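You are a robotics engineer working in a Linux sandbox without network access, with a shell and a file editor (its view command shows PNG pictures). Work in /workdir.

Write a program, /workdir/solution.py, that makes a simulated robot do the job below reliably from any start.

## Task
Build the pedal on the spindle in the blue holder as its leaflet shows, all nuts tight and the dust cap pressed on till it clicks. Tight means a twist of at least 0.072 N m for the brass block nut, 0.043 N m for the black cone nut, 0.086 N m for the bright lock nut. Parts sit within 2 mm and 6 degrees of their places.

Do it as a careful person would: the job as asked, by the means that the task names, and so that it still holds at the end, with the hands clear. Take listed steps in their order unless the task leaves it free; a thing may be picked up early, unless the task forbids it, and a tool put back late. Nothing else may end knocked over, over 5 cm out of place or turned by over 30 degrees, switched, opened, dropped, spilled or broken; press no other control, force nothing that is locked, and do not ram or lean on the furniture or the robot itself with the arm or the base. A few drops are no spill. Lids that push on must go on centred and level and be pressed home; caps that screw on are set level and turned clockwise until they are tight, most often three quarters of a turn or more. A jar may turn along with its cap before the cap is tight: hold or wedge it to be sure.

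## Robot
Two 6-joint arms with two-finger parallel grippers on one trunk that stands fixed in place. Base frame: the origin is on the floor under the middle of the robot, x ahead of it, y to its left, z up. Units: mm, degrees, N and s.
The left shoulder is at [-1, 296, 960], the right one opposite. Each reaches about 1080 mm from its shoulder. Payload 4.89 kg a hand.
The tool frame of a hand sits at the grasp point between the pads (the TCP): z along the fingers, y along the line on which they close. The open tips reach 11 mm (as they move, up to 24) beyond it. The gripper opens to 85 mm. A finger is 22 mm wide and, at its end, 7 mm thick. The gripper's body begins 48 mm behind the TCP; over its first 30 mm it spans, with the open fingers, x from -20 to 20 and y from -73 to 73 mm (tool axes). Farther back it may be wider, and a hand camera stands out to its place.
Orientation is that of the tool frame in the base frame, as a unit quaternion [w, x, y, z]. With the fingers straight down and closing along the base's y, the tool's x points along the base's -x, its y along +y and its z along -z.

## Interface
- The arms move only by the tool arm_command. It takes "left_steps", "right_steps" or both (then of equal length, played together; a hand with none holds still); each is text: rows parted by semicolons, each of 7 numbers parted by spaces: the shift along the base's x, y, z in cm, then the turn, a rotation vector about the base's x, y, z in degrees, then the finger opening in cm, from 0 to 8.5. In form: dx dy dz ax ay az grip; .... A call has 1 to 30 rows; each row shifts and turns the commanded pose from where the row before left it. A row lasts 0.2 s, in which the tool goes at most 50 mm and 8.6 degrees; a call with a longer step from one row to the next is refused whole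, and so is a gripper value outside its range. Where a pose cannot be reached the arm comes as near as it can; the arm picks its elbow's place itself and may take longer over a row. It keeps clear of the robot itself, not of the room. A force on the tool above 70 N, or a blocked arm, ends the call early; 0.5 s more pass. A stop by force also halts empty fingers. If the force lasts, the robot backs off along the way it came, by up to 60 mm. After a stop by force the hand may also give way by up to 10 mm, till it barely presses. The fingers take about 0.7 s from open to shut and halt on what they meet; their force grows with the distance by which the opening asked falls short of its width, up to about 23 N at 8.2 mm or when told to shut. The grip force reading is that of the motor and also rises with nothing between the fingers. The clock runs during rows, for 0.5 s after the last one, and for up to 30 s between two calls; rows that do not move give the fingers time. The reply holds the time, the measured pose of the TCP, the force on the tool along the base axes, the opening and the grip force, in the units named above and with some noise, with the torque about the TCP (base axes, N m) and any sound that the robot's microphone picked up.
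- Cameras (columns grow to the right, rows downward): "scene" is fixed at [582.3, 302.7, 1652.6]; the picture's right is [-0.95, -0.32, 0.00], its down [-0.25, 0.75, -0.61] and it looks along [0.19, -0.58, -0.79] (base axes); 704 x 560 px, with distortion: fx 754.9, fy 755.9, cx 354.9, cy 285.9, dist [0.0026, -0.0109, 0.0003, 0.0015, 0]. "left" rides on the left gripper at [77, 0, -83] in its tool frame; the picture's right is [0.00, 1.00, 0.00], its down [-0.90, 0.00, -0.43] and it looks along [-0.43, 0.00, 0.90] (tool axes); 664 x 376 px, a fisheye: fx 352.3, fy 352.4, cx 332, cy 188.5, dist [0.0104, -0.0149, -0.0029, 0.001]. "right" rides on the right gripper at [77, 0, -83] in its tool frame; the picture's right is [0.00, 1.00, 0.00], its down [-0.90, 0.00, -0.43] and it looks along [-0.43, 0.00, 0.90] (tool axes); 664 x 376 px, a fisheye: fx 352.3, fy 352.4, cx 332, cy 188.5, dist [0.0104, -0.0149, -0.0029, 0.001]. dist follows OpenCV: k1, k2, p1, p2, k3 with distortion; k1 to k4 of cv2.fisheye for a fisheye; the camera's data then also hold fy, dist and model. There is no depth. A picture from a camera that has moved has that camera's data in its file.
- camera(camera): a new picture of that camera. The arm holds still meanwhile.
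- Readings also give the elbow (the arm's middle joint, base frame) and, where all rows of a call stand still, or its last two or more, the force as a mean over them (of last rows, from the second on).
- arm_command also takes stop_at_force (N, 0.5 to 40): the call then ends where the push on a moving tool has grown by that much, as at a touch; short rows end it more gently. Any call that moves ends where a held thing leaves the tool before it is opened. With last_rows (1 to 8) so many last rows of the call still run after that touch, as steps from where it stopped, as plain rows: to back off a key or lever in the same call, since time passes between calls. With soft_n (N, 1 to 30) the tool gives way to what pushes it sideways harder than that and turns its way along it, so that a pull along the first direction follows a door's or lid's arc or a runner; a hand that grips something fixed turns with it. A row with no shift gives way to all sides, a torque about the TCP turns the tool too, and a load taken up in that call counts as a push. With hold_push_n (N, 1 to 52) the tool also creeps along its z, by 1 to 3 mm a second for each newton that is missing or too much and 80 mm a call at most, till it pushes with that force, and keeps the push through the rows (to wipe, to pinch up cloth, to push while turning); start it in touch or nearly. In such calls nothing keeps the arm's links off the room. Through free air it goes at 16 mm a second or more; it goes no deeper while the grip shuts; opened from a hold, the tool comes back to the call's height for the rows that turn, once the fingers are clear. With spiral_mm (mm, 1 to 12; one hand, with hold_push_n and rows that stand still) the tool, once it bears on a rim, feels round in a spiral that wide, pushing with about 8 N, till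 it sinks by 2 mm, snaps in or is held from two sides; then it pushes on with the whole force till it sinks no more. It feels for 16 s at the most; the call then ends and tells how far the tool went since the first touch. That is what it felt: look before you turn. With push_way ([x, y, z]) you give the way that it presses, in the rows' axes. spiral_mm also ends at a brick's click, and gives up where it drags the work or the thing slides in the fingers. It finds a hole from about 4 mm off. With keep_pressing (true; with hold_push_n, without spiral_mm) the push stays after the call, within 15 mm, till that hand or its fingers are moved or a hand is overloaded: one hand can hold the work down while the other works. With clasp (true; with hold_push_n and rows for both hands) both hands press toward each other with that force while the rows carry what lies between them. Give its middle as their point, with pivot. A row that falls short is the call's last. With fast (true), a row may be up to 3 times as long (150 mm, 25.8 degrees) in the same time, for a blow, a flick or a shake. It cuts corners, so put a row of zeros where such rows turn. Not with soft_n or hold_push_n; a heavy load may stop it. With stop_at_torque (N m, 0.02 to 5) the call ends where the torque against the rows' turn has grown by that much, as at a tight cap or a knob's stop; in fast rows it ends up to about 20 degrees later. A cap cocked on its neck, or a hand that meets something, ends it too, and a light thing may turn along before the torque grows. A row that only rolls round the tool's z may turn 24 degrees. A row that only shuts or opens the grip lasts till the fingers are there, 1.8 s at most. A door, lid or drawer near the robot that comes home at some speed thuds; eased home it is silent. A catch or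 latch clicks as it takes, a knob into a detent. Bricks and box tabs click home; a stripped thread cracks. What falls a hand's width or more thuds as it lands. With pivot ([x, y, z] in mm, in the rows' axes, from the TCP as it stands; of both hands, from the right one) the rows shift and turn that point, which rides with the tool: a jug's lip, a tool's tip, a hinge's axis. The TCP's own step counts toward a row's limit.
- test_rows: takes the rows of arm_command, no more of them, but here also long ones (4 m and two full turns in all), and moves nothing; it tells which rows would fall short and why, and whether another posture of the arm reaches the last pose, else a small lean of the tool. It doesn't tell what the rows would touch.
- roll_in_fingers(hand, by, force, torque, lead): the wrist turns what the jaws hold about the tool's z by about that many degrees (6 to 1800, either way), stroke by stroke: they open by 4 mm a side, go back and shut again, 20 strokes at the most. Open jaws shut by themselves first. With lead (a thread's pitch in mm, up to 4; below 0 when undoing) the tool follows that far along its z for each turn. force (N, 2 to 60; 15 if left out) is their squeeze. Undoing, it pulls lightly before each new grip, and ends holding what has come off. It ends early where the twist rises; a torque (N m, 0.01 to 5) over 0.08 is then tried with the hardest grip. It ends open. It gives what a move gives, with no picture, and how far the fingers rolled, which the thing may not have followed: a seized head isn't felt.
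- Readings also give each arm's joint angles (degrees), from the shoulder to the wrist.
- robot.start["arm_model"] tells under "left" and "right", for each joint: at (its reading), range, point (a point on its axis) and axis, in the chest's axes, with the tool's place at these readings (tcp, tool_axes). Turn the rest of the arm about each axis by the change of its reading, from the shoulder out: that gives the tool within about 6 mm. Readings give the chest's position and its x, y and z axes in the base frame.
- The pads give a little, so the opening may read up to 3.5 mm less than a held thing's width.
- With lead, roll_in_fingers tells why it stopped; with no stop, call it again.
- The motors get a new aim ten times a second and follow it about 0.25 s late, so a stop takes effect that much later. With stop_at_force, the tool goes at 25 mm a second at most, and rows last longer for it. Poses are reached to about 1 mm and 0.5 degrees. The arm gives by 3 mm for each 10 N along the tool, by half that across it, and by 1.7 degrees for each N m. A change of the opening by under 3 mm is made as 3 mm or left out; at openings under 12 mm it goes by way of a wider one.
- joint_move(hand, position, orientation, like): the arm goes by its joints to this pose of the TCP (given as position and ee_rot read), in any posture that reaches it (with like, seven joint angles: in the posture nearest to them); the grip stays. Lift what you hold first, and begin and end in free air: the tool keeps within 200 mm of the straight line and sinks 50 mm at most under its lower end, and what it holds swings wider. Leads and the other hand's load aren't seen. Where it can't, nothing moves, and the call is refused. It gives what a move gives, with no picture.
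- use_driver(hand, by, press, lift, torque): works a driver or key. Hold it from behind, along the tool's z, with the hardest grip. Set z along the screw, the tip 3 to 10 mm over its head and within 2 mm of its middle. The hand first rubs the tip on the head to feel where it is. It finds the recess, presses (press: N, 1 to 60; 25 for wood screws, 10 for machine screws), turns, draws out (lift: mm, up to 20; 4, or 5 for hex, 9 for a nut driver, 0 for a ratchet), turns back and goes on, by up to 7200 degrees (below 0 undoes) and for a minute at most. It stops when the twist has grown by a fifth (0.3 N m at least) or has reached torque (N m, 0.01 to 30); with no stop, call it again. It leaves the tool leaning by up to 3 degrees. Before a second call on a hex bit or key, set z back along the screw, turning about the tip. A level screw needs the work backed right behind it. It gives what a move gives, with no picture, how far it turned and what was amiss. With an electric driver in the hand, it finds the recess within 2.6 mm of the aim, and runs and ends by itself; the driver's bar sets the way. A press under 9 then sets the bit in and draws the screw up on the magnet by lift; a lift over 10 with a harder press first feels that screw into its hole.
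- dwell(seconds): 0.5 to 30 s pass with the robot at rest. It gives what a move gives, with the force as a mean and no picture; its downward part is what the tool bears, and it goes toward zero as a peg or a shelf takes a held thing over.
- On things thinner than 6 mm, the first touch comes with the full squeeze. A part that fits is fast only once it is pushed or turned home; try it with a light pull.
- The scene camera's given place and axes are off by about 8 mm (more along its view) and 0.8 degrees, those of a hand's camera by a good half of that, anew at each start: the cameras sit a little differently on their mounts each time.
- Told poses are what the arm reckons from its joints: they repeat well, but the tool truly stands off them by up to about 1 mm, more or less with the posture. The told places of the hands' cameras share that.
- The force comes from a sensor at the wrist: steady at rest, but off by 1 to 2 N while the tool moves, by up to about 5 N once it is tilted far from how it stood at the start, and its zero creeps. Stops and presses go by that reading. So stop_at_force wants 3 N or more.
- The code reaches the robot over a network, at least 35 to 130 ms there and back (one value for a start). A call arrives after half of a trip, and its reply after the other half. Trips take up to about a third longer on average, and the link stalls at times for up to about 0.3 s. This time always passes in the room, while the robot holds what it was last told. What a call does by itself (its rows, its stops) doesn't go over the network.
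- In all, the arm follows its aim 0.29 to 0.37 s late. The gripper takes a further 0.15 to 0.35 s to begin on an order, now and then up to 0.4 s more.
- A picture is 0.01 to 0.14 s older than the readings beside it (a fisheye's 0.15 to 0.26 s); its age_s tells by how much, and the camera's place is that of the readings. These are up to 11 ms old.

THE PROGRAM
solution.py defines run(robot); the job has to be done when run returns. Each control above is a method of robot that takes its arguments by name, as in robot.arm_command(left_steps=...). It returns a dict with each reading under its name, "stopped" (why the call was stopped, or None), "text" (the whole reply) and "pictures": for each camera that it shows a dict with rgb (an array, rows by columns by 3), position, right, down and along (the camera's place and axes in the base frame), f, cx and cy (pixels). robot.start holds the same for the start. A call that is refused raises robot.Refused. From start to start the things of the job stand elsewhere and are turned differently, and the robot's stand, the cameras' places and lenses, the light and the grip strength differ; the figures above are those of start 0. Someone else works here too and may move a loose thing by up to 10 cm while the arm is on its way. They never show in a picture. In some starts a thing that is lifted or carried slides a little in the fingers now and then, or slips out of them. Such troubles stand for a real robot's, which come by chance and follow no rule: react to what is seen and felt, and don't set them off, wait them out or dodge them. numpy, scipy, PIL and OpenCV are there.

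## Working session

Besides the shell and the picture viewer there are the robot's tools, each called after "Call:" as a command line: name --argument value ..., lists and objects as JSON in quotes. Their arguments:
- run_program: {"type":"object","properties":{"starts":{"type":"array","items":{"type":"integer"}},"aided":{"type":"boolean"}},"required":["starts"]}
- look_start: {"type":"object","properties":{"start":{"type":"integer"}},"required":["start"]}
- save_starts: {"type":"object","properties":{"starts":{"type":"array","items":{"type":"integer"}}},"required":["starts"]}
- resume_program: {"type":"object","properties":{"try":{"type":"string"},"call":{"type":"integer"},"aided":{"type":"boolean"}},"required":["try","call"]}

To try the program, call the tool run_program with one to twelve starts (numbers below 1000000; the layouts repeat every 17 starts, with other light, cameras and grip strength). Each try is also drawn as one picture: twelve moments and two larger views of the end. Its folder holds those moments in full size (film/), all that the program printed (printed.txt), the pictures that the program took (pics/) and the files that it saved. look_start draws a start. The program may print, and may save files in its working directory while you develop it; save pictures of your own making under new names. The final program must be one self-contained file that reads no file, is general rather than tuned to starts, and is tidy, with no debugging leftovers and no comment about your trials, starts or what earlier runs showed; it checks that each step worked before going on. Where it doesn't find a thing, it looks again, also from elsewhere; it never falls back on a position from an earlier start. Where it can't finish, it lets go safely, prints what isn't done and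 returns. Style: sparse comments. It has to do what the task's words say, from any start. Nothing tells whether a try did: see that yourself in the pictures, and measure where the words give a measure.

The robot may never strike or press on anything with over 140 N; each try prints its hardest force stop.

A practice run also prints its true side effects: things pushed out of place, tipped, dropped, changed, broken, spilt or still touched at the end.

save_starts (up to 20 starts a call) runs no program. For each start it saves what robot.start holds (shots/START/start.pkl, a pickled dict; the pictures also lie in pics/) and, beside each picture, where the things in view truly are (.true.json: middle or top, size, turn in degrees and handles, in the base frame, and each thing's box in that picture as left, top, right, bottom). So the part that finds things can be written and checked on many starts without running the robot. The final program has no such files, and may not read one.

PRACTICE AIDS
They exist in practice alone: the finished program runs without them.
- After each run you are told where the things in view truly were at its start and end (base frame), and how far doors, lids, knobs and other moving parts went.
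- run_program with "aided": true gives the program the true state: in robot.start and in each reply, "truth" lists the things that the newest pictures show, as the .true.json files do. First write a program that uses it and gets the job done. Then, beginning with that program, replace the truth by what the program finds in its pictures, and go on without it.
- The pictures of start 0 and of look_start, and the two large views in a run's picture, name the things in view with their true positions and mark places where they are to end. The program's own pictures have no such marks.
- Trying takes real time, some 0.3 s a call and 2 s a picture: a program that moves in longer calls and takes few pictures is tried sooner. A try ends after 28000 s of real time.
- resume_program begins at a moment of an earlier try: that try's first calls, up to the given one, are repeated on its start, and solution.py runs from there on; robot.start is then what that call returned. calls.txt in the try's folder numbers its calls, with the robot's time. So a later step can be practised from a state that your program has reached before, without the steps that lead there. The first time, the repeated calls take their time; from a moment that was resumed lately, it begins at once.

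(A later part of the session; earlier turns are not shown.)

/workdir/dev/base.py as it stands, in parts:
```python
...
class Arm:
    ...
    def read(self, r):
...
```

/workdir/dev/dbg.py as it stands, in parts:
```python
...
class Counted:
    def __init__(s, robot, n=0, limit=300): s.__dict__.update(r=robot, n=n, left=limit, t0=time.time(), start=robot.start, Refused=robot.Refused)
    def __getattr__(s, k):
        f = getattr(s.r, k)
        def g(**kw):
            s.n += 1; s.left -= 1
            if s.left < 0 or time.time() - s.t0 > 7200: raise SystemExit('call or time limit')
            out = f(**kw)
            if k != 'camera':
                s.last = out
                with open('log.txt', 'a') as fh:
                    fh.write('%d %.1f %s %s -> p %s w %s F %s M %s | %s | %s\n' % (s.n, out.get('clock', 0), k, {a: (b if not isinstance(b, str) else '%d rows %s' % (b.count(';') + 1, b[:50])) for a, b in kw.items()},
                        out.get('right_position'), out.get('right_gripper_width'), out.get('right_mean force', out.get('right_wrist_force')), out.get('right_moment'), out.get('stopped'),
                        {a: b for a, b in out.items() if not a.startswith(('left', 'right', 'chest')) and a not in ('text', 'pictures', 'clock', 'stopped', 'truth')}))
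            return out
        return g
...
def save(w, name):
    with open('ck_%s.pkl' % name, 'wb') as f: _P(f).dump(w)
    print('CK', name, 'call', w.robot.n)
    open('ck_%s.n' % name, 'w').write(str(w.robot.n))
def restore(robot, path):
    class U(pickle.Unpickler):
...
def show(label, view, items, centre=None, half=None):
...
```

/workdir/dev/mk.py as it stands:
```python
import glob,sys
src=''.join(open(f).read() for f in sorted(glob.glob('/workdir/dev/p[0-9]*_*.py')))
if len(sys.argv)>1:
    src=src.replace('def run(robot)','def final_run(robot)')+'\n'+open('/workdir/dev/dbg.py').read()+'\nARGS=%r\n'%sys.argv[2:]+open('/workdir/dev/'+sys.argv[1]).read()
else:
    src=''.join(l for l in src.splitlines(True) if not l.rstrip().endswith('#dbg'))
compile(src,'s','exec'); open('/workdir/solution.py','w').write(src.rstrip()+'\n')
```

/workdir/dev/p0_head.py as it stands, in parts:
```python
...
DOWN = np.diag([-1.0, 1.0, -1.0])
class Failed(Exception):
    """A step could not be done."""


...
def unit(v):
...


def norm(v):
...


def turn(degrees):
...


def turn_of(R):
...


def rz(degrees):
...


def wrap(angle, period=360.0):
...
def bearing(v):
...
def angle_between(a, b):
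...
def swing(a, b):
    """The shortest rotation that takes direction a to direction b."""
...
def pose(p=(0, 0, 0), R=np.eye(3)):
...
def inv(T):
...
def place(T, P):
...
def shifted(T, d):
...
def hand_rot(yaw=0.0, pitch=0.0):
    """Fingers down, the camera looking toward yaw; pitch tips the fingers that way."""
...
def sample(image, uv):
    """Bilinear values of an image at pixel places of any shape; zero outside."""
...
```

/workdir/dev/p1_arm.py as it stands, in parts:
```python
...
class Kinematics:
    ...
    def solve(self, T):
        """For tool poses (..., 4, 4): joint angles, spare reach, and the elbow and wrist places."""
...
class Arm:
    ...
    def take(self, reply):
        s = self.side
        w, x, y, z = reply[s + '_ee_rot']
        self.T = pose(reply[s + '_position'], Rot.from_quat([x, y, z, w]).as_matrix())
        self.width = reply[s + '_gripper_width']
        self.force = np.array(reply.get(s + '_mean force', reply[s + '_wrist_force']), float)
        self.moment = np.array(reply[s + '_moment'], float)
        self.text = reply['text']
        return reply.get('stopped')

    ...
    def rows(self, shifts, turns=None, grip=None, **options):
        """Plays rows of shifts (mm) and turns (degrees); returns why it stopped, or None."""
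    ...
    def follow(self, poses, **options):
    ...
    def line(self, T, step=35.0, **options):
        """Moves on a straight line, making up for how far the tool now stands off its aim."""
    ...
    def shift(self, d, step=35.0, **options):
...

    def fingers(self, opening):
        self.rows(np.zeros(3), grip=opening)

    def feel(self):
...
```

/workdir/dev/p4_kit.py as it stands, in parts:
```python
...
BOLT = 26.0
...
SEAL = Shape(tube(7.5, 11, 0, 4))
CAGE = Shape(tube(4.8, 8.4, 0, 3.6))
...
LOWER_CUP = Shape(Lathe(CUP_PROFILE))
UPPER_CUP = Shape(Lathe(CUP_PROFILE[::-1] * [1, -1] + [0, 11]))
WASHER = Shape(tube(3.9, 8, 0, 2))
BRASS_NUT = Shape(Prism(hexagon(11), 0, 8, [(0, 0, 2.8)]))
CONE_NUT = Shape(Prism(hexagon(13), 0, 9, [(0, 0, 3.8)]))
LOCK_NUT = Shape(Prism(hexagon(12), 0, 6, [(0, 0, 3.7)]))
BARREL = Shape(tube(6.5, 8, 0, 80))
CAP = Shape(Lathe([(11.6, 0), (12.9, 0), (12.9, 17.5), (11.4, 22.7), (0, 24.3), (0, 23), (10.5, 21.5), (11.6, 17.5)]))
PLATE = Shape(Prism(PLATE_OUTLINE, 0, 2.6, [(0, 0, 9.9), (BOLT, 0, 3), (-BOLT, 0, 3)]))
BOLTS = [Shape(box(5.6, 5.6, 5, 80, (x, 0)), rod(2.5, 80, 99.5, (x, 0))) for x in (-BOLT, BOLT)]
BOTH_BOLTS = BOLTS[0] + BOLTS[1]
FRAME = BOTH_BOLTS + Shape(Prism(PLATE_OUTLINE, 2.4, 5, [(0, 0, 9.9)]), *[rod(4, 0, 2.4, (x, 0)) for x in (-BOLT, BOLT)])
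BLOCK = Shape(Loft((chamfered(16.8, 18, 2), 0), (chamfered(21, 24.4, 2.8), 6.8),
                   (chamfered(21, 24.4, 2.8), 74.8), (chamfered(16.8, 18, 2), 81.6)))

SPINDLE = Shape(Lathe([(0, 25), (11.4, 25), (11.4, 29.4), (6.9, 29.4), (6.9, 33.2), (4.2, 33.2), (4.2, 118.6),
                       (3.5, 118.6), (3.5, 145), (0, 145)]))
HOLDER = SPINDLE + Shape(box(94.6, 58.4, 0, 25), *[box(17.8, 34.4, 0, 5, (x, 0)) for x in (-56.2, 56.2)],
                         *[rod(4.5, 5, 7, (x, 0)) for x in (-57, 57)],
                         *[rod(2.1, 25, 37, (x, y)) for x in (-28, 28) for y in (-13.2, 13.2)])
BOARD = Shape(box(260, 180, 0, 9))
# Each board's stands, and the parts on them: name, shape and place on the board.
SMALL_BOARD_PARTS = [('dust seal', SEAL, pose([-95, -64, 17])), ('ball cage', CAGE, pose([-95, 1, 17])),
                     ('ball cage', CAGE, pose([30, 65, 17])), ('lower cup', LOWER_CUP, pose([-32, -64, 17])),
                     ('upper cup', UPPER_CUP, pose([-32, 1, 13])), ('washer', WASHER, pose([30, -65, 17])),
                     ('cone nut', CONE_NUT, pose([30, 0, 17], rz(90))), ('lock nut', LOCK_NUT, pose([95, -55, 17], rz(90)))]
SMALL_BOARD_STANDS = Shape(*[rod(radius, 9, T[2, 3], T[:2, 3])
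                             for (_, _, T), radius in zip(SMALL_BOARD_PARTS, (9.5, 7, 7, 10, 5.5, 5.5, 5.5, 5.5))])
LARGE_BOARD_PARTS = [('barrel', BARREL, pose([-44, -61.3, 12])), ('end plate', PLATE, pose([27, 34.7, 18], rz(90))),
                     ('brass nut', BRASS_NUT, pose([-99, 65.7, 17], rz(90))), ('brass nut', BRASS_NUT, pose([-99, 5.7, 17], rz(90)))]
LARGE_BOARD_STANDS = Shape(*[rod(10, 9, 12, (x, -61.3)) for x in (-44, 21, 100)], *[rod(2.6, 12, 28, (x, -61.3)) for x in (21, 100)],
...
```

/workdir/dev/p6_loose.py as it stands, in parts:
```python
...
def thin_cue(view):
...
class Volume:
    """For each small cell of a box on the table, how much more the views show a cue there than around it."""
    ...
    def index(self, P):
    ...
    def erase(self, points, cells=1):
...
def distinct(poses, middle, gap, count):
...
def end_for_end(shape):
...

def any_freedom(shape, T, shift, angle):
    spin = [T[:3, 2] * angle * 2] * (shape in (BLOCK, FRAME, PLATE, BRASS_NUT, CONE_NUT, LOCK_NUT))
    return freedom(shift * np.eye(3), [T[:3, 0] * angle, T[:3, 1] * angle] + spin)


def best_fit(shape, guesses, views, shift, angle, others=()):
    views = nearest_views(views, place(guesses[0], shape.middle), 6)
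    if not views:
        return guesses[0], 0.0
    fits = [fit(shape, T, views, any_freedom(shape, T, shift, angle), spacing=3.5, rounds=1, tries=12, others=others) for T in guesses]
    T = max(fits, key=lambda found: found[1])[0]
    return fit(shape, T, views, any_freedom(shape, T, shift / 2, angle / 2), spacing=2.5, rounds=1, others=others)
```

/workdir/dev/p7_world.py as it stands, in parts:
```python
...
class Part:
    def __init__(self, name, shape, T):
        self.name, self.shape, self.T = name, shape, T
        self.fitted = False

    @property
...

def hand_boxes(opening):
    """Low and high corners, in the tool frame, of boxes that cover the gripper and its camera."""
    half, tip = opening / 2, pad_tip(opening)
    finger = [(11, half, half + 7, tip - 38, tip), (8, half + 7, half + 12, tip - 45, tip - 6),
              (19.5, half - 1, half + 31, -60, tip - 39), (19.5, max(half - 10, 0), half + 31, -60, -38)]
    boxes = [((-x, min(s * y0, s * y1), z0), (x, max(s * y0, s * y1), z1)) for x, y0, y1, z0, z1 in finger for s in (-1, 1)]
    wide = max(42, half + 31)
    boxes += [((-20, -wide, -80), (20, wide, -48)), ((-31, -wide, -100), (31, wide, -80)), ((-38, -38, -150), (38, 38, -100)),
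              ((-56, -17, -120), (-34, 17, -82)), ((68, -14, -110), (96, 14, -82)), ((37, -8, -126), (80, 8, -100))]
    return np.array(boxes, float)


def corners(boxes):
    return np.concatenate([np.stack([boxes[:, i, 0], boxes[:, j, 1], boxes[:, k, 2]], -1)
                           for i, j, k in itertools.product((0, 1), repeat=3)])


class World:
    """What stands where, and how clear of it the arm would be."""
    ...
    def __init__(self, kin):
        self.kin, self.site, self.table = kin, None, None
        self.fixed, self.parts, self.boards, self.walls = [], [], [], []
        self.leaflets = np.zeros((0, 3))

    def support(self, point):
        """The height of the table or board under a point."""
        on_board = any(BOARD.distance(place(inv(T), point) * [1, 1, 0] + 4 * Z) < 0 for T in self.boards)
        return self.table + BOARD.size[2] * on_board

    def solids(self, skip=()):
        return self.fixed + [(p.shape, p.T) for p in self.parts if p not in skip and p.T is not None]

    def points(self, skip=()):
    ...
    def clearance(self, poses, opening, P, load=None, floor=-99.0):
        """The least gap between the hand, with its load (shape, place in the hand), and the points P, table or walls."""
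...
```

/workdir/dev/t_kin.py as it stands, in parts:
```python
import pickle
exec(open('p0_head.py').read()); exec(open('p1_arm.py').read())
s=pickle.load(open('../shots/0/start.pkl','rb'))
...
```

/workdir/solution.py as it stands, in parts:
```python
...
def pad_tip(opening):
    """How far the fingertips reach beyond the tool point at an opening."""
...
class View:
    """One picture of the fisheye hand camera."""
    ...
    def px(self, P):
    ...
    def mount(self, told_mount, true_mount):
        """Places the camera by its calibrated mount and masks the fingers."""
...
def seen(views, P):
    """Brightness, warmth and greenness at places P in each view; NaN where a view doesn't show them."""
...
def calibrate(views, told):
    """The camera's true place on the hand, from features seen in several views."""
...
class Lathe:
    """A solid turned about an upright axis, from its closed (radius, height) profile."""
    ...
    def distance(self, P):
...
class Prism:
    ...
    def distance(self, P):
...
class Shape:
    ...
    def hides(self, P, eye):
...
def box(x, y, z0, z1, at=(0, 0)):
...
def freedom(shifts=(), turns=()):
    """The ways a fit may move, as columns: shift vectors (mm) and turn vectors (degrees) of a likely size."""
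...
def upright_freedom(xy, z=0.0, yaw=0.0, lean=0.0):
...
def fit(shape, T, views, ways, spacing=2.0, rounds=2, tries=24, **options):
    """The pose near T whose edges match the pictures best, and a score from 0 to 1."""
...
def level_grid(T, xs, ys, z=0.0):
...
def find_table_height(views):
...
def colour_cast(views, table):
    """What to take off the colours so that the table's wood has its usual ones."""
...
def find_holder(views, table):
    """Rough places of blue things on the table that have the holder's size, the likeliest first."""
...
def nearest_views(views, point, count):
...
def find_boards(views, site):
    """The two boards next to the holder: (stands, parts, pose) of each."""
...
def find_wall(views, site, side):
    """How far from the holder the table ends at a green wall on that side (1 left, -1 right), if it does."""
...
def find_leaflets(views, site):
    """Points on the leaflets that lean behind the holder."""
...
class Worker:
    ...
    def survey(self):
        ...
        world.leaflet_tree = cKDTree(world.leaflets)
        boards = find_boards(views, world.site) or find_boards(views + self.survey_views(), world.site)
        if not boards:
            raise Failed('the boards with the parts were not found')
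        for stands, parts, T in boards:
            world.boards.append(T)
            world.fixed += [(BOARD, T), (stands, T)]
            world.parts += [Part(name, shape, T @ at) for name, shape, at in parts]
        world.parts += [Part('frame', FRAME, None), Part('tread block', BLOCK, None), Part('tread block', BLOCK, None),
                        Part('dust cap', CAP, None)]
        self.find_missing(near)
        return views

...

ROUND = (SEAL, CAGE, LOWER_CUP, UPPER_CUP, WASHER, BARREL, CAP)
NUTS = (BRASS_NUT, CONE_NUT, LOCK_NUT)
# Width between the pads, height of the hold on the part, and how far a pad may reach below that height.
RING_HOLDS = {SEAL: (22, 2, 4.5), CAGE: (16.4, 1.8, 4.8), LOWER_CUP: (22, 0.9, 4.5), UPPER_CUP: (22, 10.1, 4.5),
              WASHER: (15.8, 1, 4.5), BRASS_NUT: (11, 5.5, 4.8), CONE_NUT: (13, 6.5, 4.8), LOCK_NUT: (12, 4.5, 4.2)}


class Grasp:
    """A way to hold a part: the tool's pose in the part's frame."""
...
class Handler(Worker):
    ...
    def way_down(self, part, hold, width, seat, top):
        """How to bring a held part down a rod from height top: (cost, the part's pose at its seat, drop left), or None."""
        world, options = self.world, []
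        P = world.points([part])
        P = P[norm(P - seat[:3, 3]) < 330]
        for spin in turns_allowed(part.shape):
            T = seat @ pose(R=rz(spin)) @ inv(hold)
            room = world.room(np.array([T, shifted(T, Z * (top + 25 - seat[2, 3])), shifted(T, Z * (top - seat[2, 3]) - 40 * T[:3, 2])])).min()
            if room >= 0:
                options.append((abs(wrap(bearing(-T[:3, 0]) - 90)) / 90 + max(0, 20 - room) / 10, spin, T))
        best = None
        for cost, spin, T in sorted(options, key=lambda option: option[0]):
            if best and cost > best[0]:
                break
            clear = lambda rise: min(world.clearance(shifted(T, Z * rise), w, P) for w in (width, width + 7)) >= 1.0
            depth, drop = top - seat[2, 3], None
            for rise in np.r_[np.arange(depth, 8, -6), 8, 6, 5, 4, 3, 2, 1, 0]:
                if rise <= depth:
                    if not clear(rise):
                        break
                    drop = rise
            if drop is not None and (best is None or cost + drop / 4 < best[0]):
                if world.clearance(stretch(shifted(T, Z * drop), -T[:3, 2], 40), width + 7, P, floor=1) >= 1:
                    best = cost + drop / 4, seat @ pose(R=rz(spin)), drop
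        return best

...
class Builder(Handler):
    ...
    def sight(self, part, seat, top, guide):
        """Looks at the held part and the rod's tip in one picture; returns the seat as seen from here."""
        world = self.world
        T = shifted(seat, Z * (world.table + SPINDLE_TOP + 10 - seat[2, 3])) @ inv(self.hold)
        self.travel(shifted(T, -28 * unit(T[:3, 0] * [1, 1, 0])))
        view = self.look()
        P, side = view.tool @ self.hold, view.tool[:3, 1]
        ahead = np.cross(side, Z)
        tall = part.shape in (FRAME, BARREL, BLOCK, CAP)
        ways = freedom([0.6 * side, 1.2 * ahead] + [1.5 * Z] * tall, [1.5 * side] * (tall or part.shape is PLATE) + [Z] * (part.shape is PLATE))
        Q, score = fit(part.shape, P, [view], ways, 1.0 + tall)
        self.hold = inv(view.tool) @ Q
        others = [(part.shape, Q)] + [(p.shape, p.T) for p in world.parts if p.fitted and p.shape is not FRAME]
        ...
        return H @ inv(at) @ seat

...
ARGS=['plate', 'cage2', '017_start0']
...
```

```bash
cd /workdir/dev; mkdir -p old; cp p*.py x3.py old/; python - <<'E'
s=open('p7_world.py').read()
s=s.replace('''        self.fitted = False
''','''        self.fitted = self.doubtful = False
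''')
a=s.index('def hand_boxes'); b=s.index('def corners')
s=s[:a]+'''def hand_boxes(opening):
    """Low and high corners, in the tool frame, of boxes that cover the gripper and its camera."""
    half, tip = opening / 2, pad_tip(opening)
    elbow, knuckle = np.array([55.2 + 7 * np.sqrt(opening / 85), -63.5 - 0.28 * opening]), np.array([half + 25.7, tip - 51])
    finger = [(11, half, half + 7, tip - 38, tip), (8, half + 7, half + 12, tip - 45, tip - 6),
              (20.5, half - 1, half + 31, -60, tip - 39), (20.5, max(half - 10, 0), half + 31, -60, -38),
              (15, 30, elbow[0] + 9, -98, elbow[1])]
    finger += [(15, y - 9, y + 9, z - 9, z + 9) for y, z in np.linspace(elbow, knuckle, 5)]
    boxes = [((-x, min(s * y0, s * y1), z0), (x, max(s * y0, s * y1), z1)) for x, y0, y1, z0, z1 in finger for s in (-1, 1)]
    boxes += [((-21, -44, -80), (21, 44, -47)), ((-33, -44, -100), (33, 44, -79)), ((-41, -41, -150), (41, 41, -98)),
              ((-59, -20, -122), (-34, 20, -79)), ((65, -17, -112), (99, 17, -79)), ((37, -11, -128), (82, 11, -97))]
    return np.array(boxes, float)


'''+s[b:]
a=s.index('    def support'); b=s.index('    def solids')
s=s[:a]+'''    def support(self, P):
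        """The height of the table, board or holder under points."""
        height = np.full(np.shape(P)[:-1], self.table)
        for shape, T in [(BOARD, T) for T in self.boards] + [(HOLDER_BLOCK, self.holder)]:
            over = shape.distance(place(inv(T), P) * [1, 1, 0] + 4 * Z) < 0
            height = np.where(over, self.table + shape.size[2], height)
        return height

'''+s[b:]
s=s.replace("self.kin, self.site, self.table = kin, None, None","self.kin, self.holder, self.site, self.table = kin, None, None, None")
open('p7_world.py','w').write(s)

s=open('p4_kit.py').read()
s=s.replace("HOLDER = SPINDLE + Shape(box(94.6, 58.4, 0, 25), *[box(17.8, 34.4, 0, 5, (x, 0)) for x in (-56.2, 56.2)],\n                         *[rod(4.5, 5, 7, (x, 0)) for x in (-57, 57)],\n                         *[rod(2.1",
"SPINDLE_TIP = Shape(rod(3.5, SHOULDER, SPINDLE_TOP))\nHOLDER_BLOCK = Shape(box(94.6, 58.4, 0, 25))\nHOLDER = SPINDLE + HOLDER_BLOCK + Shape(*[box(17.8, 34.4, 0, 5, (x, 0)) for x in (-56.2, 56.2)],\n                                        *[rod(4.5, 5, 7, (x, 0)) for x in (-57, 57)],\n                                        *[rod(2.1")
s=s.replace("""SPINDLE = Shape(Lathe([(0, 25), (11.4, 25), (11.4, 29.4), (6.9, 29.4), (6.9, 33.2), (4.2, 33.2), (4.2, 118.6),
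                       (3.5, 118.6), (3.5, 145), (0, 145)]))""","""ROUND = (SEAL, CAGE, LOWER_CUP, UPPER_CUP, WASHER, BARREL, CAP)
NUTS = (BRASS_NUT, CONE_NUT, LOCK_NUT)
TALL = (FRAME, BARREL, BLOCK, CAP)
REVERSIBLE = (SEAL, CAGE, WASHER, BARREL, BLOCK, PLATE) + NUTS

SHOULDER, SPINDLE_TOP = 118.6, 145.0
SPINDLE = Shape(Lathe([(0, 25), (11.4, 25), (11.4, 29.4), (6.9, 29.4), (6.9, 33.2), (4.2, 33.2), (4.2, SHOULDER),
                       (3.5, SHOULDER), (3.5, SPINDLE_TOP), (0, SPINDLE_TOP)]))""")
open('p4_kit.py','w').write(s)

s=open('p6_loose.py').read()
s=s.replace('''def any_freedom(shape, T, shift, angle):
    spin = [T[:3, 2] * angle * 2] * (shape in (BLOCK, FRAME, PLATE, BRASS_NUT, CONE_NUT, LOCK_NUT))
''','''def resting(shape, R):
    """The pose with rotation R in which a part stands on level ground, its middle over the origin."""
    return pose([*-(R @ shape.middle)[:2], -(shape.skin @ R.T)[:, 2].min()], R)


def resting_turns(shape):
    """The ways in which a dropped part may come to lie."""
    flat = [rz(yaw) for yaw in (range(0, 180, 10) if shape is PLATE else (0, 20, 40) if shape in NUTS else (0,))]
    if shape in (LOWER_CUP, UPPER_CUP):
        lean = 72 if shape is UPPER_CUP else 108
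        return flat + [turn(180 * X)] + [rz(yaw) @ turn(lean * X) for yaw in range(0, 360, 30)]
    if shape is BARREL or shape in NUTS:
        return flat + [rz(yaw) @ turn(90 * X) for yaw in range(0, 180, 10 if shape is BARREL else 30)]
    return flat


def dropped_guesses(shape, views, world, count):
    """Poses of a small part at the spots where the bench shows something that isn't known to be there."""
    step = 2.0
    P = level_grid(world.site, np.arange(-440, 260, step), np.arange(-360, 400, step))
    P[..., 2] = world.support(P) + min(shape.size[2] * 0.7, 8)
    total = sum(sample(np.dstack([thin_cue(v) * v.free, v.free]).astype(np.float32), v.px(P.astype(np.float32))) for v in views)
    cue = (total[..., 0] / (total[..., 1] + 0.5)).astype(np.float32)
    known = world.points()
    known = known[(known[:, 2] > world.support(known) + 1) & (known[:, 2] < world.support(known) + 45)]
    cue[cKDTree(known[:, :2]).query(P[..., :2], distance_upper_bound=5)[0] < 5] = 0
    if len(world.leaflets):
        behind = place(inv(world.site), world.leaflets)
        cue[np.isfinite(cKDTree(behind[:, :2]).query(place(inv(world.site), P)[..., :2], distance_upper_bound=12)[0])] = 0
    rests = [pose(R=world.site[:3, :3]) @ resting(shape, R) for R in resting_turns(shape)]
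    matches = []
    for rest in rests:
        inside = np.zeros((61, 61), np.uint8)
        outline = (place(rest, shape.skin) @ world.site[:3, :3])[:, 1::-1] / step + 30
        cv2.fillConvexPoly(inside, cv2.convexHull(np.round(outline).astype(np.int32)), 1)
        around = ndimage.binary_dilation(inside, iterations=6) & ~ndimage.binary_dilation(inside, iterations=2)
        matches.append(cv2.filter2D(cue, -1, (inside / inside.sum() - around / around.sum()).astype(np.float32)))
    matches = np.array(matches)
    best = matches.max(0)
    peaks = np.argwhere((best == ndimage.maximum_filter(best, 11)) & (best > 0.1))
    guesses = []
    for i, j in sorted(peaks, key=lambda peak: -best[tuple(peak)])[:count]:
        likely = np.argsort(-matches[:, i, j])[:3 if shape in (PLATE, BARREL) else None]
        guesses.append([shifted(rests[k], [*P[i, j, :2], world.support(P[i, j])]) for k in likely])
    return guesses


def any_freedom(shape, T, shift, angle):
    spin = [T[:3, 2] * angle * 2] * (shape not in ROUND)
''')
s=s.replace("fit(shape, T, views, any_freedom(shape, T, shift, angle), spacing=3.5,","fit(shape, T, views, any_freedom(shape, T, shift, angle), spacing=1.6 * fineness(shape),")
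s=s.replace("any_freedom(shape, T, shift / 2, angle / 2), spacing=2.5,","any_freedom(shape, T, shift / 2, angle / 2), spacing=1.15 * fineness(shape),")
s=s.replace("def best_fit(","def fineness(shape):\n    return 2.2 if shape in TALL else 1.1\n\n\ndef best_fit(")
open('p6_loose.py','w').write(s)

s=open('p0_head.py').read()
open('p0_head.py','w').write(s)
s=open('p1_arm.py').read()
s=s.replace("        self.text = reply['text']\n","        self.joints, self.text = reply[s + '_joint angles'], reply['text']\n")
s=s.replace('''    def fingers(self, opening):
        self.rows(np.zeros(3), grip=opening)
''','''    def spin(self, degrees, step=23.5, **options):
        """Turns the upright hand about itself, anticlockwise as seen from above."""
        count = max(1, int(np.ceil(abs(degrees) / step)))
        return self.rows(np.zeros((count, 3)), np.tile(Z * degrees / count, (count, 1)), **options)

    def fingers(self, opening):
        if abs(opening - self.grip) > 0.1:
            self.rows(np.zeros(3), grip=opening)
''')
open('p1_arm.py','w').write(s)
E
cat > p90_look.py <<'E'
# ---------------------------------------------------------------- moving and looking

OVERVIEWS = [[(450, -250, 0, 10), (600, -330, 0, 5), (620, -170, -40, 5)],
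             [(400, -100, 0, 10), (520, -380, 20, 10), (680, -250, 0, 15)]]
SURVEY = [(-290, 220, 0, -10), (-290, 60, 0, -10), (-290, -90, 0, -10), (-150, -90, 0, -10), (-150, 60, 0, -10),
          (-150, 220, 0, -10), (-30, 200, 0, 5), (-20, 60, 0, 0), (-20, -90, 0, 0), (70, -90, 0, 5), (70, 60, 0, 10),
          (70, 200, 0, 20), (20, 130, 90, 0), (-140, 130, 90, 0), (-140, 60, -90, 0), (40, 60, -90, 0),
          (20, -100, -90, 5), (-140, -100, -90, 5)]


class Worker:
    """The right arm with its camera, in the world that it has seen."""

    def __init__(self, robot):
        self.robot, self.arm = robot, Arm(robot, 'right')
        self.world = World(self.arm.kin)
        self.told_mount = self.mount = inv(self.arm.T) @ View(robot.start['pictures']['right'], 85).told
        self.cast = np.zeros(3, np.float32)
        self.held = self.hold = self.grasp = None

    def look(self):
        self.arm.rows(np.zeros(3))
        view = View(self.robot.camera(camera='right')['pictures']['right'], self.arm.width)
        view.colour -= self.cast
        return view.mount(self.told_mount, self.mount)

    def look_from(self, T):
        if self.arm.line(T):
            raise Failed('the arm was stopped while looking round')
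        return self.look()

    def survey_views(self, variant=0):
        """Pictures of the whole bench; each variant takes them from other places."""
        site, views = self.world.site, []
        self.arm.fingers(85)
        for ahead, left, yaw, pitch in SURVEY:
            T = site @ pose([ahead - 35 * variant, left + 25 * variant, 220], hand_rot(yaw + (-40, 0, 40)[(variant + 1) % 3], pitch))
            T[0, 3] = max(T[0, 3], 400)
            if self.world.table is None:
                views.append(self.look_from(T))
            elif self.route(T):
                self.travel(T)
                views.append(self.look())
        return views

    def survey(self):
        """Finds the holder, calibrates the camera and maps the bench."""
        world, views = self.world, []
        Arm(self.robot, 'left').line(pose([430, 330, 1150], DOWN))
        for places in OVERVIEWS:
            views += [self.look_from(pose([x, y, 1120], hand_rot(yaw, pitch))) for x, y, yaw, pitch in places]
            table = find_table_height(views)
            cast = colour_cast(views, table)
            self.cast = self.cast + cast
            for view in views:
                view.colour -= cast
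            guesses = find_holder(views, table)
            if guesses:
                break
        for guess in guesses:
            world.site = guess @ pose(R=rz(-90))
            near = self.survey_views() + [self.look_from(world.site @ pose([0, 0, 185], hand_rot(yaw))) for yaw in (-90, 0, 90)]
            views += near
            self.mount = calibrate(views, self.told_mount)
            for view in views:
                view.mount(self.told_mount, self.mount)
            holder, score = fit(HOLDER, guess, nearest_views(views, guess[:3, 3], 8), upright_freedom(8, 8, 4), 4, rounds=3)
            if score > 0.4:
                break
        else:
            raise Failed('the blue holder was not found')
        holder = self.feel_height(holder)
        for view in views:
            view.mount(self.told_mount, self.mount)
        world.holder, world.site, world.table = holder, holder @ pose(R=rz(-90)), holder[2, 3]
        world.fixed.append((HOLDER, holder))
        for side in (-1, 1):
            edge = find_wall(views, world.site, side)
            if edge is not None:
                inward = -side * world.site[:3, 1]
                world.walls.append((inward, inward @ world.site[:3, 3] - edge))
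        world.leaflets = find_leaflets(views, world.site)
        world.leaflet_tree = cKDTree(world.leaflets)
        boards = find_boards(views, world.site) or find_boards(views + self.survey_views(1), world.site)
        if not boards:
            raise Failed('the boards with the parts were not found')
        for stands, parts, T in boards:
            world.boards.append(T)
            world.fixed += [(BOARD, T), (stands, T)]
            world.parts += [Part(name, shape, T @ at) for name, shape, at in parts]
        world.parts += [Part('frame', FRAME, None), Part('tread block', BLOCK, None), Part('tread block', BLOCK, None),
                        Part('dust cap', CAP, None)]
        self.find_missing(near)
        if any(part.T is None for part in world.parts):
            self.find_missing(near + self.survey_views(1))

    def feel_height(self, holder):
        """Touches the spindle's tip, and corrects the heights of the holder and the camera by that."""
        arm = self.arm
        arm.fingers(0)
        tip = holder @ pose([0, 0, SPINDLE_TOP + pad_tip(0)], hand_rot(0))
        arm.line(shifted(tip, 8 * Z), step=8)
        touched = arm.line(shifted(tip, -5 * Z), step=0.8, stop_at_force=3)
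        error = arm.p[2] - tip[2, 3] + 0.3 * arm.feel()[2] * 0
        print('  touch', bool(touched), round(holder[2, 3], 1), round(error, 1), arm.force)  #dbg
        arm.shift(40 * Z, step=14)
        if not touched or abs(error) > 3:
            return holder
        self.mount = pose(-error * Z) @ self.mount
        return shifted(holder, error * Z)

    def find_missing(self, views, least=0.41):
        """Searches the views for the frame, blocks or cap whose place isn't known."""
        world = self.world
        low, high = world.site[:3, 3] + [-390, -310, 0], world.site[:3, 3] + [260, 330, 106]
        behind = np.vstack([world.leaflets + d * world.site[:3, 0] for d in range(0, 120, 4)])
        for shape, cue, surround, guess in ((BLOCK, grey_cue, 21, block_guesses), (CAP, grey_cue, 21, cap_guesses),
                                            (FRAME, thin_cue, 9, frame_guesses)):
            missing = [part for part in world.parts if part.T is None and part.shape is shape and part is not self.held]
            if not missing:
                continue
            volume = Volume(views, cue, surround, low, high)
            volume.erase(behind[behind[:, 2] < high[2]], 2)
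            for known, T in world.solids():
                if known in (BLOCK, CAP):
                    volume.erase(place(T, known.skin), 3)
            volume.erase(world.points())
            fits = [best_fit(shape, guesses, views, 3, 4) for guesses in guess(volume, len(missing) + 3)]
            print('  missing', missing[0].name, [(place(T, shape.middle).round().tolist(), round(score, 2)) for T, score in fits])  #dbg
            found = distinct([T for T, score in sorted(fits, key=lambda f: -f[1]) if score > least], shape.middle, 15, len(missing))
            for part, T in zip(missing, found):
                part.T, part.doubtful = T, True

    def load(self):
        return None if self.held is None else (self.held.shape, self.hold)

    def route(self, goal):
        """A clear way to goal: straight if it is short or high, else up, across and down, or by way of the free front."""
        world, start, opening = self.world, self.arm.T, max(self.arm.grip, self.arm.width)
        P, load = world.points([self.held]), self.load()
        need = min(7.0, *[world.clearance(T, opening, P, load) - 0.7 for T in (start, goal)])
        if world.clearance(goal, opening, P, load) < 0.7 or world.room(goal) < 0:
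            return None
        lifted = lambda T, z: shifted(T, Z * max(z - T[2, 3], 0))
        routes = [[start, goal]] * int(norm((goal - start)[:2, 3]) < 130)
        for z in world.table + np.array([135, 175, 210, 250, 290]):
            routes.append([start, lifted(start, z), lifted(goal, z), goal])
        for z in world.table + np.array([130, 190, 240, 290]):
            for yaw in (0, 90, -90):
                front = world.site @ pose([-130, 60, max(z - world.table, 190)], hand_rot(yaw))
                for inward in (0, 50):
                    ends = [shifted(lifted(T, z), -inward * world.site[:3, 0]) for T in (start, goal)]
                    routes.append([start, ends[0], front, ends[1], goal])
        for stops in routes:
            fine = np.concatenate([world.kin.path(a, b, 8, 3) for a, b in zip(stops, stops[1:])])
            inner = np.minimum(norm(fine[:, :3, 3] - start[:3, 3]), norm(fine[:, :3, 3] - goal[:3, 3])) > 25
            if (world.room(fine).min() > min(0, world.room(start) - 1) and world.clearance(fine, opening, P, load, need) >= need
                    and world.clearance(fine[inner], opening, P, load, need) >= min(need + 3, 7)):
                return stops
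        return None

    def travel(self, goal):
        stops = self.route(goal)
        if stops is None:
            raise Failed('there is no clear way for the arm')
        stops[0] = self.arm.aim
        legs = [self.world.kin.path(a, b, 25) for a, b in zip(stops, stops[1:])]
        legs = [np.concatenate([leg[1:], leg[-1:]]) for leg in legs if not np.allclose(leg[0], leg[-1], atol=0.02)]
        if legs and self.arm.follow(np.concatenate([self.arm.aim[None]] + legs)[:-1]):
            raise Failed('the arm was stopped on its way')
        if norm(self.arm.p - goal[:3, 3]) > 4:
            raise Failed('the arm fell short of its goal')

    def viewpoints(self, point, first):
        """Clear tool poses from which the camera sees a point, with the way that each looks."""
        world = self.world
        P = world.points([self.held])
        P = P[norm(P - point) < 400]
        for steep, reach in ((55, 150), (40, 175), (70, 200), (40, 220), (55, 240), (25, 240)):
            for yaw in sorted(range(-180, 180, 30), key=lambda yaw: abs(wrap(yaw - first)) + abs(yaw) / 2):
                T = pose(R=hand_rot(yaw, 72 - steep))
                T[:3, 3] = point - reach * (rz(yaw) @ turn(Y * steep) @ X) - T[:3, :3] @ self.mount[:3, 3]
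                if world.room(T) > 5 and world.clearance(T, 60, P) >= 10:
                    yield yaw, T

    def views_of(self, point, count, first=None, part=None):
        """Pictures of a point from different sides, where no other thing than part hides it."""
        self.arm.fingers(60)
        views, taken = [], []
        others = [(shape, inv(T)) for shape, T in self.world.solids([part]) if part and not part.fitted and shape.size[2] > 30]
        for yaw, T in self.viewpoints(point, bearing(-self.arm.T[:3, 0]) if first is None else first):
            eye = place(T, self.mount[:3, 3])
            if (all(abs(wrap(yaw - other)) >= 60 for other in taken)
                    and not any(shape.hides(place(back, [point]), place(back, eye))[0] for shape, back in others) and self.route(T)):
                self.travel(T)
                views.append(self.look())
                taken.append(yaw)
                if len(views) == count:
                    break
        if not views:
            raise Failed('there is no place to look from')
        return views

    def inspect(self, part):
        """Measures a loose part's pose from close by; tells whether it is there."""
        world, shape = self.world, part.shape
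        others = [(s, T) for s, T in world.solids([part]) if s.size[2] > 30 and norm(T[:3, 3] - part.middle) < 150]
        views = self.views_of(part.middle, 2 if shape in (BLOCK, BARREL) or part.T[2, 2] > 0.99 else 3, part=part)
        starts = [part.T] + [part.T @ end_for_end(shape)] * (shape in (CAP, LOWER_CUP, UPPER_CUP))
        fits = [fit(shape, T, views, any_freedom(shape, T, 2.5, 3), fineness(shape), others=others) for T in starts]
        T, score = max(fits, key=lambda found: found[1])
        if shape in REVERSIBLE and T[2, 2] < 0:
            T = T @ end_for_end(shape)
        if T[2, 2] > 0.97:
            bases = [world.support(T[:3, 3])] + [part.T[2, 3]] * int(part.T[2, 2] > 0.99999)
            base = min(bases, key=lambda z: abs(z - T[2, 3]))
            level = pose([*place(T, shape.middle)[:2], base], swing(T[:3, 2], Z) @ T[:3, :3])
            level, level_score = fit(shape, level, views, upright_freedom(1, 0, 2 * (shape not in ROUND)), fineness(shape), others=others)
            if level_score > score - 0.05:
                T, score = level, level_score
        print('  inspect', part.name, place(T, shape.middle), place(T, shape.middle) - part.middle, 'tilt', angle_between(T[:3, 2], Z).round(1), [round(f[1], 2) for f in fits], round(score, 2))  #dbg
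        for view in views: show('inspect', view, [(shape, T)])  #dbg
        if score > 0.36:
            part.T, part.doubtful = T, False
        return score > 0.36

    def locate(self, part):
        """Makes sure where a loose part is: from close by where it was last, else by searching the bench."""
        world = self.world
        if part.T is not None and self.inspect(part):
            return
        for variant in range(3):
            part.T = None
            views = self.survey_views(variant)
            for other in world.parts:
                if other.T is not None and not other.fitted and other.shape in (FRAME, BLOCK, CAP):
                    if best_fit(other.shape, [other.T], views, 1.5, 2)[1] < 0.36:
                        other.T = None
            self.find_missing(views, 0.41 - 0.03 * variant)
            if part.shape in (FRAME, BLOCK, CAP):
                guesses = [] if part.T is None else [part.T]
            else:
                fits = [best_fit(part.shape, poses, views, 2, 3) for poses in dropped_guesses(part.shape, views, world, 8)]
                print('  dropped', [(place(T, part.shape.middle).round().tolist(), round(score, 2)) for T, score in fits])  #dbg
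                guesses = [T for T, score in sorted(fits, key=lambda found: -found[1]) if score > 0.25][:4]
            for part.T in guesses:
                if self.inspect(part):
                    return
        part.T = None
        raise Hopeless('the %s was not found' % part.name)


E
cat > p91_hand.py <<'E'
# ---------------------------------------------------------------- taking hold

# Width between the pads, height of the hold on the part, and how far a pad reaches below that height.
RING_HOLDS = {SEAL: (22, 2, 4), CAGE: (16.4, 1.8, 4), LOWER_CUP: (22, 0.9, 4), UPPER_CUP: (22, 10.1, 4),
              WASHER: (15.8, 1, 4), BRASS_NUT: (11, 5.5, 4.8), CONE_NUT: (13, 6.5, 4.8), LOCK_NUT: (12, 4.5, 4.2)}


class Grasp:
    """A way to hold a part: the tool's pose G in the part's frame, with the pads' lowest corner so deep below a point."""

    def __init__(self, width, height, depth, yaw, pitch, cost, shallow=False):
        self.width, self.pitch, self.cost, self.shallow = width, pitch, cost, shallow
        self.kind = width, height, depth, pitch
        s, c = abs(np.sin(np.radians(pitch))), np.cos(np.radians(pitch))
        inset = min(depth / (2 * s + 1e-6), 11)
        back = min((depth - inset * s) / c, 25)
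        self.G = pose(height * Z, hand_rot(yaw, pitch)) @ pose([np.sign(pitch) * (inset - 11), 0, back - pad_tip(width)])


def grasps(shape):
    if shape in RING_HOLDS:
        width, height, depth = RING_HOLDS[shape]
        pitches = ((-35, 0), (-28, 2), (-43, 2), (-52, 5), (-18, 6), (0, 8), (-62, 9), (-70, 10))
        yaws = range(0, 360, 60 if shape in NUTS else 15)
        found = [Grasp(width, height, depth, yaw, pitch, cost) for yaw in yaws for pitch, cost in pitches]
        if shape in NUTS:
            return found + [Grasp(width * 1.15, height - 1, 4, yaw + 30, pitch, 20) for yaw in yaws for pitch in (-43, -52, -62, -70)]
        top = max(height, 1.8)
        return found + [Grasp(width, top, top - 1, yaw, pitch, 12 - pitch / 6, True) for yaw in yaws for pitch in (0, -10, -18, -26)
                        if shape is not UPPER_CUP]
    pitches = (0, -15, 15, -30, 30, -45, 45, -60, 60, -72, 72)
    if shape is BARREL:
        return [Grasp(16, height, 14, yaw, pitch, abs(pitch + 10) / 10 + (72 - height) / 10)
                for yaw in range(0, 360, 15) for pitch in pitches for height in (72, 50)]
    if shape is CAP:
        return [Grasp(25.8, 14, 9, yaw, pitch, abs(pitch) / 10) for yaw in range(0, 360, 15) for pitch in pitches]
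    if shape is PLATE:
        return ([Grasp(27.8, 1.3, 4.2, yaw, pitch, abs(pitch + 30) / 10) for yaw in (0, 180) for pitch in pitches[:7]]
                + [Grasp(27.8, 2, 1, yaw, pitch, 10 + abs(pitch) / 6, True) for yaw in (0, 180) for pitch in (0, -12, 12)])
    if shape is FRAME:
        return [Grasp(57.6, height, 9, yaw, pitch, abs(pitch) / 10 + abs(height - 70) / 20)
                for yaw in (90, 270) for pitch in pitches for height in (72, 60, 45, 30)]
    return [Grasp(24.6 if yaw % 180 == 0 else 21.6, height, 12, yaw, pitch, abs(pitch) / 10 + abs(height - 58) / 20)
            for yaw in (0, 90, 180, 270) for pitch in pitches for height in (66, 55, 41)]


def stretch(T, way, length, step=6.0):
    return np.array([shifted(T, way * d) for d in np.linspace(0, length, int(np.ceil(length / step)) + 1)])


def hand_yaw(T):
    return bearing(np.cross(T[:3, 1], Z))


class Handler(Worker):
    def way_in(self, part, grasp):
        """How to come at a part with a grasp: (cost, opening, way out), or None."""
        world, T = self.world, part.T @ grasp.G
        if world.room(T) < 0 or T[2, 2] > -0.3 or abs(T[2, 1]) > 0.6:
            return None
        others = world.points([part])
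        others = others[norm(others - T[:3, 3]) < 330]
        if world.clearance(T, grasp.width, others) < 0.3:
            return None
        everything = np.vstack([others, place(part.T, part.shape.skin).astype(np.float32)])
        for gap, extra in ((5, 0), (3, 1), (2, 3)):
            opening = grasp.width + 2 * gap
            for way in (Z, -T[:3, 2]):
                path = stretch(T, way, 45)
                least = world.clearance(path, opening, everything, floor=0.8)
                if least >= 0.8 and world.room(path).min() >= 0:
                    lift = stretch(shifted(T, 4 * Z), Z, 56)
                    if world.room(lift).min() >= 0 and world.clearance(lift, grasp.width, others, floor=0.8) >= 0.8:
                        return extra + max(0, 2.5 - least) + max(0, 20 - world.room(T)) / 10, opening, way
        return None

    def choose(self, part, onward):
        """The best grasp that can take the part and for which onward gives a plan (its cost first)."""
        best, known, start = None, {}, part.T
        ends = [start] + [start @ end_for_end(part.shape)] * int(part.shape in REVERSIBLE and start[2, 2] < 0.5)
        for grasp, part.T in itertools.product(sorted(grasps(part.shape), key=lambda g: g.cost), ends):
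            if best and grasp.cost + min(plan[0] for plan in known.values() if plan) >= best[0]:
                break
            key = grasp.kind if part.shape in ROUND + NUTS else grasp
            way = self.way_in(part, grasp) if known.get(key, True) else None
            if way and key not in known:
                known[key] = onward(grasp)
            if way and known[key]:
                cost = grasp.cost + way[0] + known[key][0] + abs(wrap(hand_yaw(part.T @ grasp.G) - 90)) / 120
                if best is None or cost < best[0]:
                    best = cost, part.T, grasp, way[1], way[2]
        part.T = best[1] if best else start
        print('  choose', part.name, best and (round(best[0], 1), best[2].kind, round(hand_yaw(part.T @ best[2].G)), best[3], best[4]))  #dbg
        return best and best[2:]

    def close_in(self, T, way, distance, force=6):
        """Comes to T against way from distance away, in shorter and shorter legs that trim the sideways error."""
        for left in [d for d in (9, 2.5) if d < distance - 2] + [0]:
            if self.arm.line(shifted(T, way * left), step=5 if left > 5 else 1.3, stop_at_force=force):
                return False
        return True

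    def grips(self):
        return self.arm.width > self.arm.grip + 2.5

    def check_grip(self):
        if not self.grips():
            raise Failed('the %s has left the fingers' % self.held.name)

    def pick(self, part, grasp, opening, way):
        arm, shape = self.arm, part.shape
        checked, part.doubtful = part.doubtful is False and part.checked, True
        arm.fingers(opening)
        self.travel(shifted(part.T @ grasp.G, way * 45))
        view = self.look()
        T, score = fit(shape, part.T, [view], upright_freedom(1.5, 0, 2 * (shape not in ROUND)), fineness(shape))
        print('  pre', part.name, T[:3, 3] - part.T[:3, 3], round(score, 2))  #dbg
        show('pre ' + part.name, view, [(shape, T)])  #dbg
        if score > 0.3 and norm(T[:3, 3] - part.T[:3, 3]) < (2 if checked else 4):
            part.T = T
        elif not checked or score < 0.2:
            raise Failed('the %s is not seen where it was' % part.name)
        goal = part.T @ grasp.G
        if not self.close_in(goal, way, 45) and norm(arm.p - goal[:3, 3]) > 2:
            arm.shift(30 * way, step=10)
            raise Failed('the hand met something on its way to the ' + part.name)
        if grasp.shallow:
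            arm.fingers(grasp.width + 4)
            arm.shift(-3 * Z, step=0.5, stop_at_force=3)
        self.hold = inv(arm.T) @ part.T
        arm.fingers(max(grasp.width - 9, 0))
        arm.feel()
        print('  width', arm.width, grasp.width, arm.p - goal[:3, 3], arm.force)  #dbg
        if abs(arm.width - grasp.width) > 2.6:
            arm.fingers(opening)
            arm.shift(45 * way, step=10)
            raise Failed('the fingers did not get the ' + part.name)
        point = place(grasp.G, [0, 0, pad_tip(grasp.width)])
        R = swing(self.hold[:3, :3] @ grasp.G[:3, 1], Y) @ self.hold[:3, :3]
        self.hold = pose(place(self.hold, point) * [1, 0, 1] - R @ point, R)
        self.held, self.grasp = part, grasp
        if arm.shift(10 * Z, step=3, stop_at_force=20) or arm.shift(50 * Z, step=12):
            self.check_grip()
            raise Failed('the %s is caught' % part.name)
        self.check_grip()

    def measure_hold(self, view):
        """Finds how the held part lies between the fingers, which may have let it slide."""
        self.check_grip()
        shape, side = self.held.shape, view.tool[:3, 1]
        P, ahead = view.tool @ self.hold, unit(np.cross(side, Z))
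        long = shape in TALL + (PLATE,)
        near = freedom([0.6 * side, 1.2 * ahead], [1.2 * side] * long + [Z] * (shape is PLATE))
        wide = freedom([0.6 * side, 3 * ahead, 3 * Z], [5 * side] + [4 * Z] * (shape is PLATE))
        Q, score = fit(shape, P, [view], near, fineness(shape))
        slid, slid_score = fit(shape, P, [view], wide, fineness(shape), rounds=3, tries=60)
        axes = np.array([ahead, side, Z]).T  #dbg
        print('  inhand', *[x for A, s in ((Q, score), (slid, slid_score)) for x in ((place(A, shape.middle) - place(P, shape.middle)) @ axes, (turn_of(A[:3, :3] @ P[:3, :3].T) @ axes)[1:].round(1), round(s, 2))])  #dbg
        if slid_score > max(score + 0.1, 0.4):
            Q = slid
        self.hold = inv(view.tool) @ Q
        return Q

    def let_go(self, T):
        self.arm.fingers(self.grasp.width + 7)
        self.held.T, self.held = T, None

    def way_to_stand(self, part, hold, width):
        """A free spot on the table where a part held so can be stood up: (cost, its pose there), or None."""
        world = self.world
        P = world.points([part])
        spots = [place(world.site, [ahead, left, 0]) for ahead in (-190, -250, -310, -130) for left in (0, 70, -70, 140, -140, 210)]
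        for number, spot in enumerate(spots):
            if norm((P - spot)[:, :2]).min() < 60 or world.support(spot) > world.table:
                continue
            for yaw in (90, 270, 0, 180) if part.shape in (FRAME, BLOCK, PLATE) else range(0, 360, 45):
                upright = pose(spot, rz(yaw + bearing(world.site[:, 0])))
                T = shifted(upright, 4 * Z) @ inv(hold)
                if world.room(stretch(T, Z, 60)).min() > 10 and world.clearance(stretch(T, -T[:3, 2], 40), width + 7, P, floor=0.5) >= 0.5:
                    return number / 10, upright
        return None

    def set_down(self):
        """Stands the held part upright on a free spot, where it can be taken afresh."""
        arm, part = self.arm, self.held
        plan = self.way_to_stand(part, self.hold, self.grasp.width)
        if plan is None:
            raise Failed('there is no spot to put the %s down' % part.name)
        upright = plan[1]
        self.travel(shifted(upright, 25 * Z) @ inv(self.hold))
        view = self.look()
        Q = self.measure_hold(view)
        show('stand', view, [(part.shape, Q)])  #dbg
        arm.line(shifted(upright, 9 * Z) @ inv(self.hold), step=4, stop_at_force=3)
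        touched = arm.line(shifted(upright, -7 * Z) @ inv(self.hold), step=1.2, stop_at_force=3)
        print('  set', bool(touched), (arm.T @ self.hold)[:3, 3] - upright[:3, 3])  #dbg
        self.check_grip()
        self.let_go(upright)
        arm.shift(-40 * arm.T[:3, 2], step=10)
        part.doubtful = True

    def fetch(self, part, onward):
        """Takes a part with a hold for which onward has a plan, standing it up on the table first if need be."""
        for _ in range(3):
            part.checked = part.T is None or part.doubtful
            if part.checked:
                self.locate(part)
            plan = self.choose(part, lambda grasp: onward(inv(grasp.G), grasp.width) if grasp.cost < 20 else None)
            if plan:
                return self.pick(part, *plan)
            plan = self.choose(part, lambda grasp: self.way_to_stand(part, inv(grasp.G), grasp.width))
            if plan is None:
                part.doubtful = True
                break
            self.pick(part, *plan)
            self.set_down()
        raise Failed('the %s cannot be reached' % part.name)

    def withdraw(self):
        """After a mishap: takes note of a lost part and raises the hand clear of the work."""
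        arm, world = self.arm, self.world
        arm.feel()
        if self.held and not self.grips():
            self.held.T, self.held = None, None
        lowest = arm.p[2] - 25 if self.held is None else place(arm.T @ self.hold, self.held.shape.skin)[:, 2].min()
        rise = world.table + SPINDLE_TOP + 12 - lowest
        if rise > 0:
            path = stretch(arm.T, Z, rise)
            ways = [T for T, room in zip(path, np.minimum.accumulate(world.room(path))) if room > -5] or [arm.T]
            if arm.line(ways[-1], step=5, stop_at_force=15) and not self.held:
                arm.shift(-30 * arm.T[:3, 2], step=5, stop_at_force=15)
        if self.held and not self.grips():
            self.held.T, self.held = None, None


E
sed -i 's/self.fitted = self.doubtful = False/self.fitted = self.doubtful = self.checked = False/' p7_world.py
sed -i 's/checked, part.doubtful = part.doubtful is False and part.checked, True/checked, part.doubtful = part.checked, True/' p91_hand.py
sed -i 's/ + 0.3 \* arm.feel()\[2\] \* 0$//' p90_look.py
python - <<'E'
s=open('/workdir/dev/p0_head.py').read()
s=s.replace('''    """A step could not be done."""
''','''    """Something went wrong that may go right at another attempt."""


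class Hopeless(Exception):
    """The job cannot be finished."""
''')
open('/workdir/dev/p0_head.py','w').write(s)
E
cat > p92_job.py <<'E'
# ---------------------------------------------------------------- building

class Step:
    """A part's way to its place: over the spindle's foot or the frame's underside, down a rod."""

    def __init__(self, name, height, bolt=None, probe=None, twist=None, run=0.0):
        self.name, self.height, self.bolt = name, height, bolt
        self.probe = probe  # finger opening and height at which the fingertips meet the seated part
        self.twist, self.run = twist, run  # a nut's tightness, and how far above its place its thread begins


STEPS = [Step('dust seal', 29.4, probe=(15.5, 33.4)), Step('ball cage', 33.2, probe=(12.2, 36.8)),
         Step('lower cup', 33.3, probe=(15.5, 39.4)), Step('frame', 33.4), Step('barrel', 39.6),
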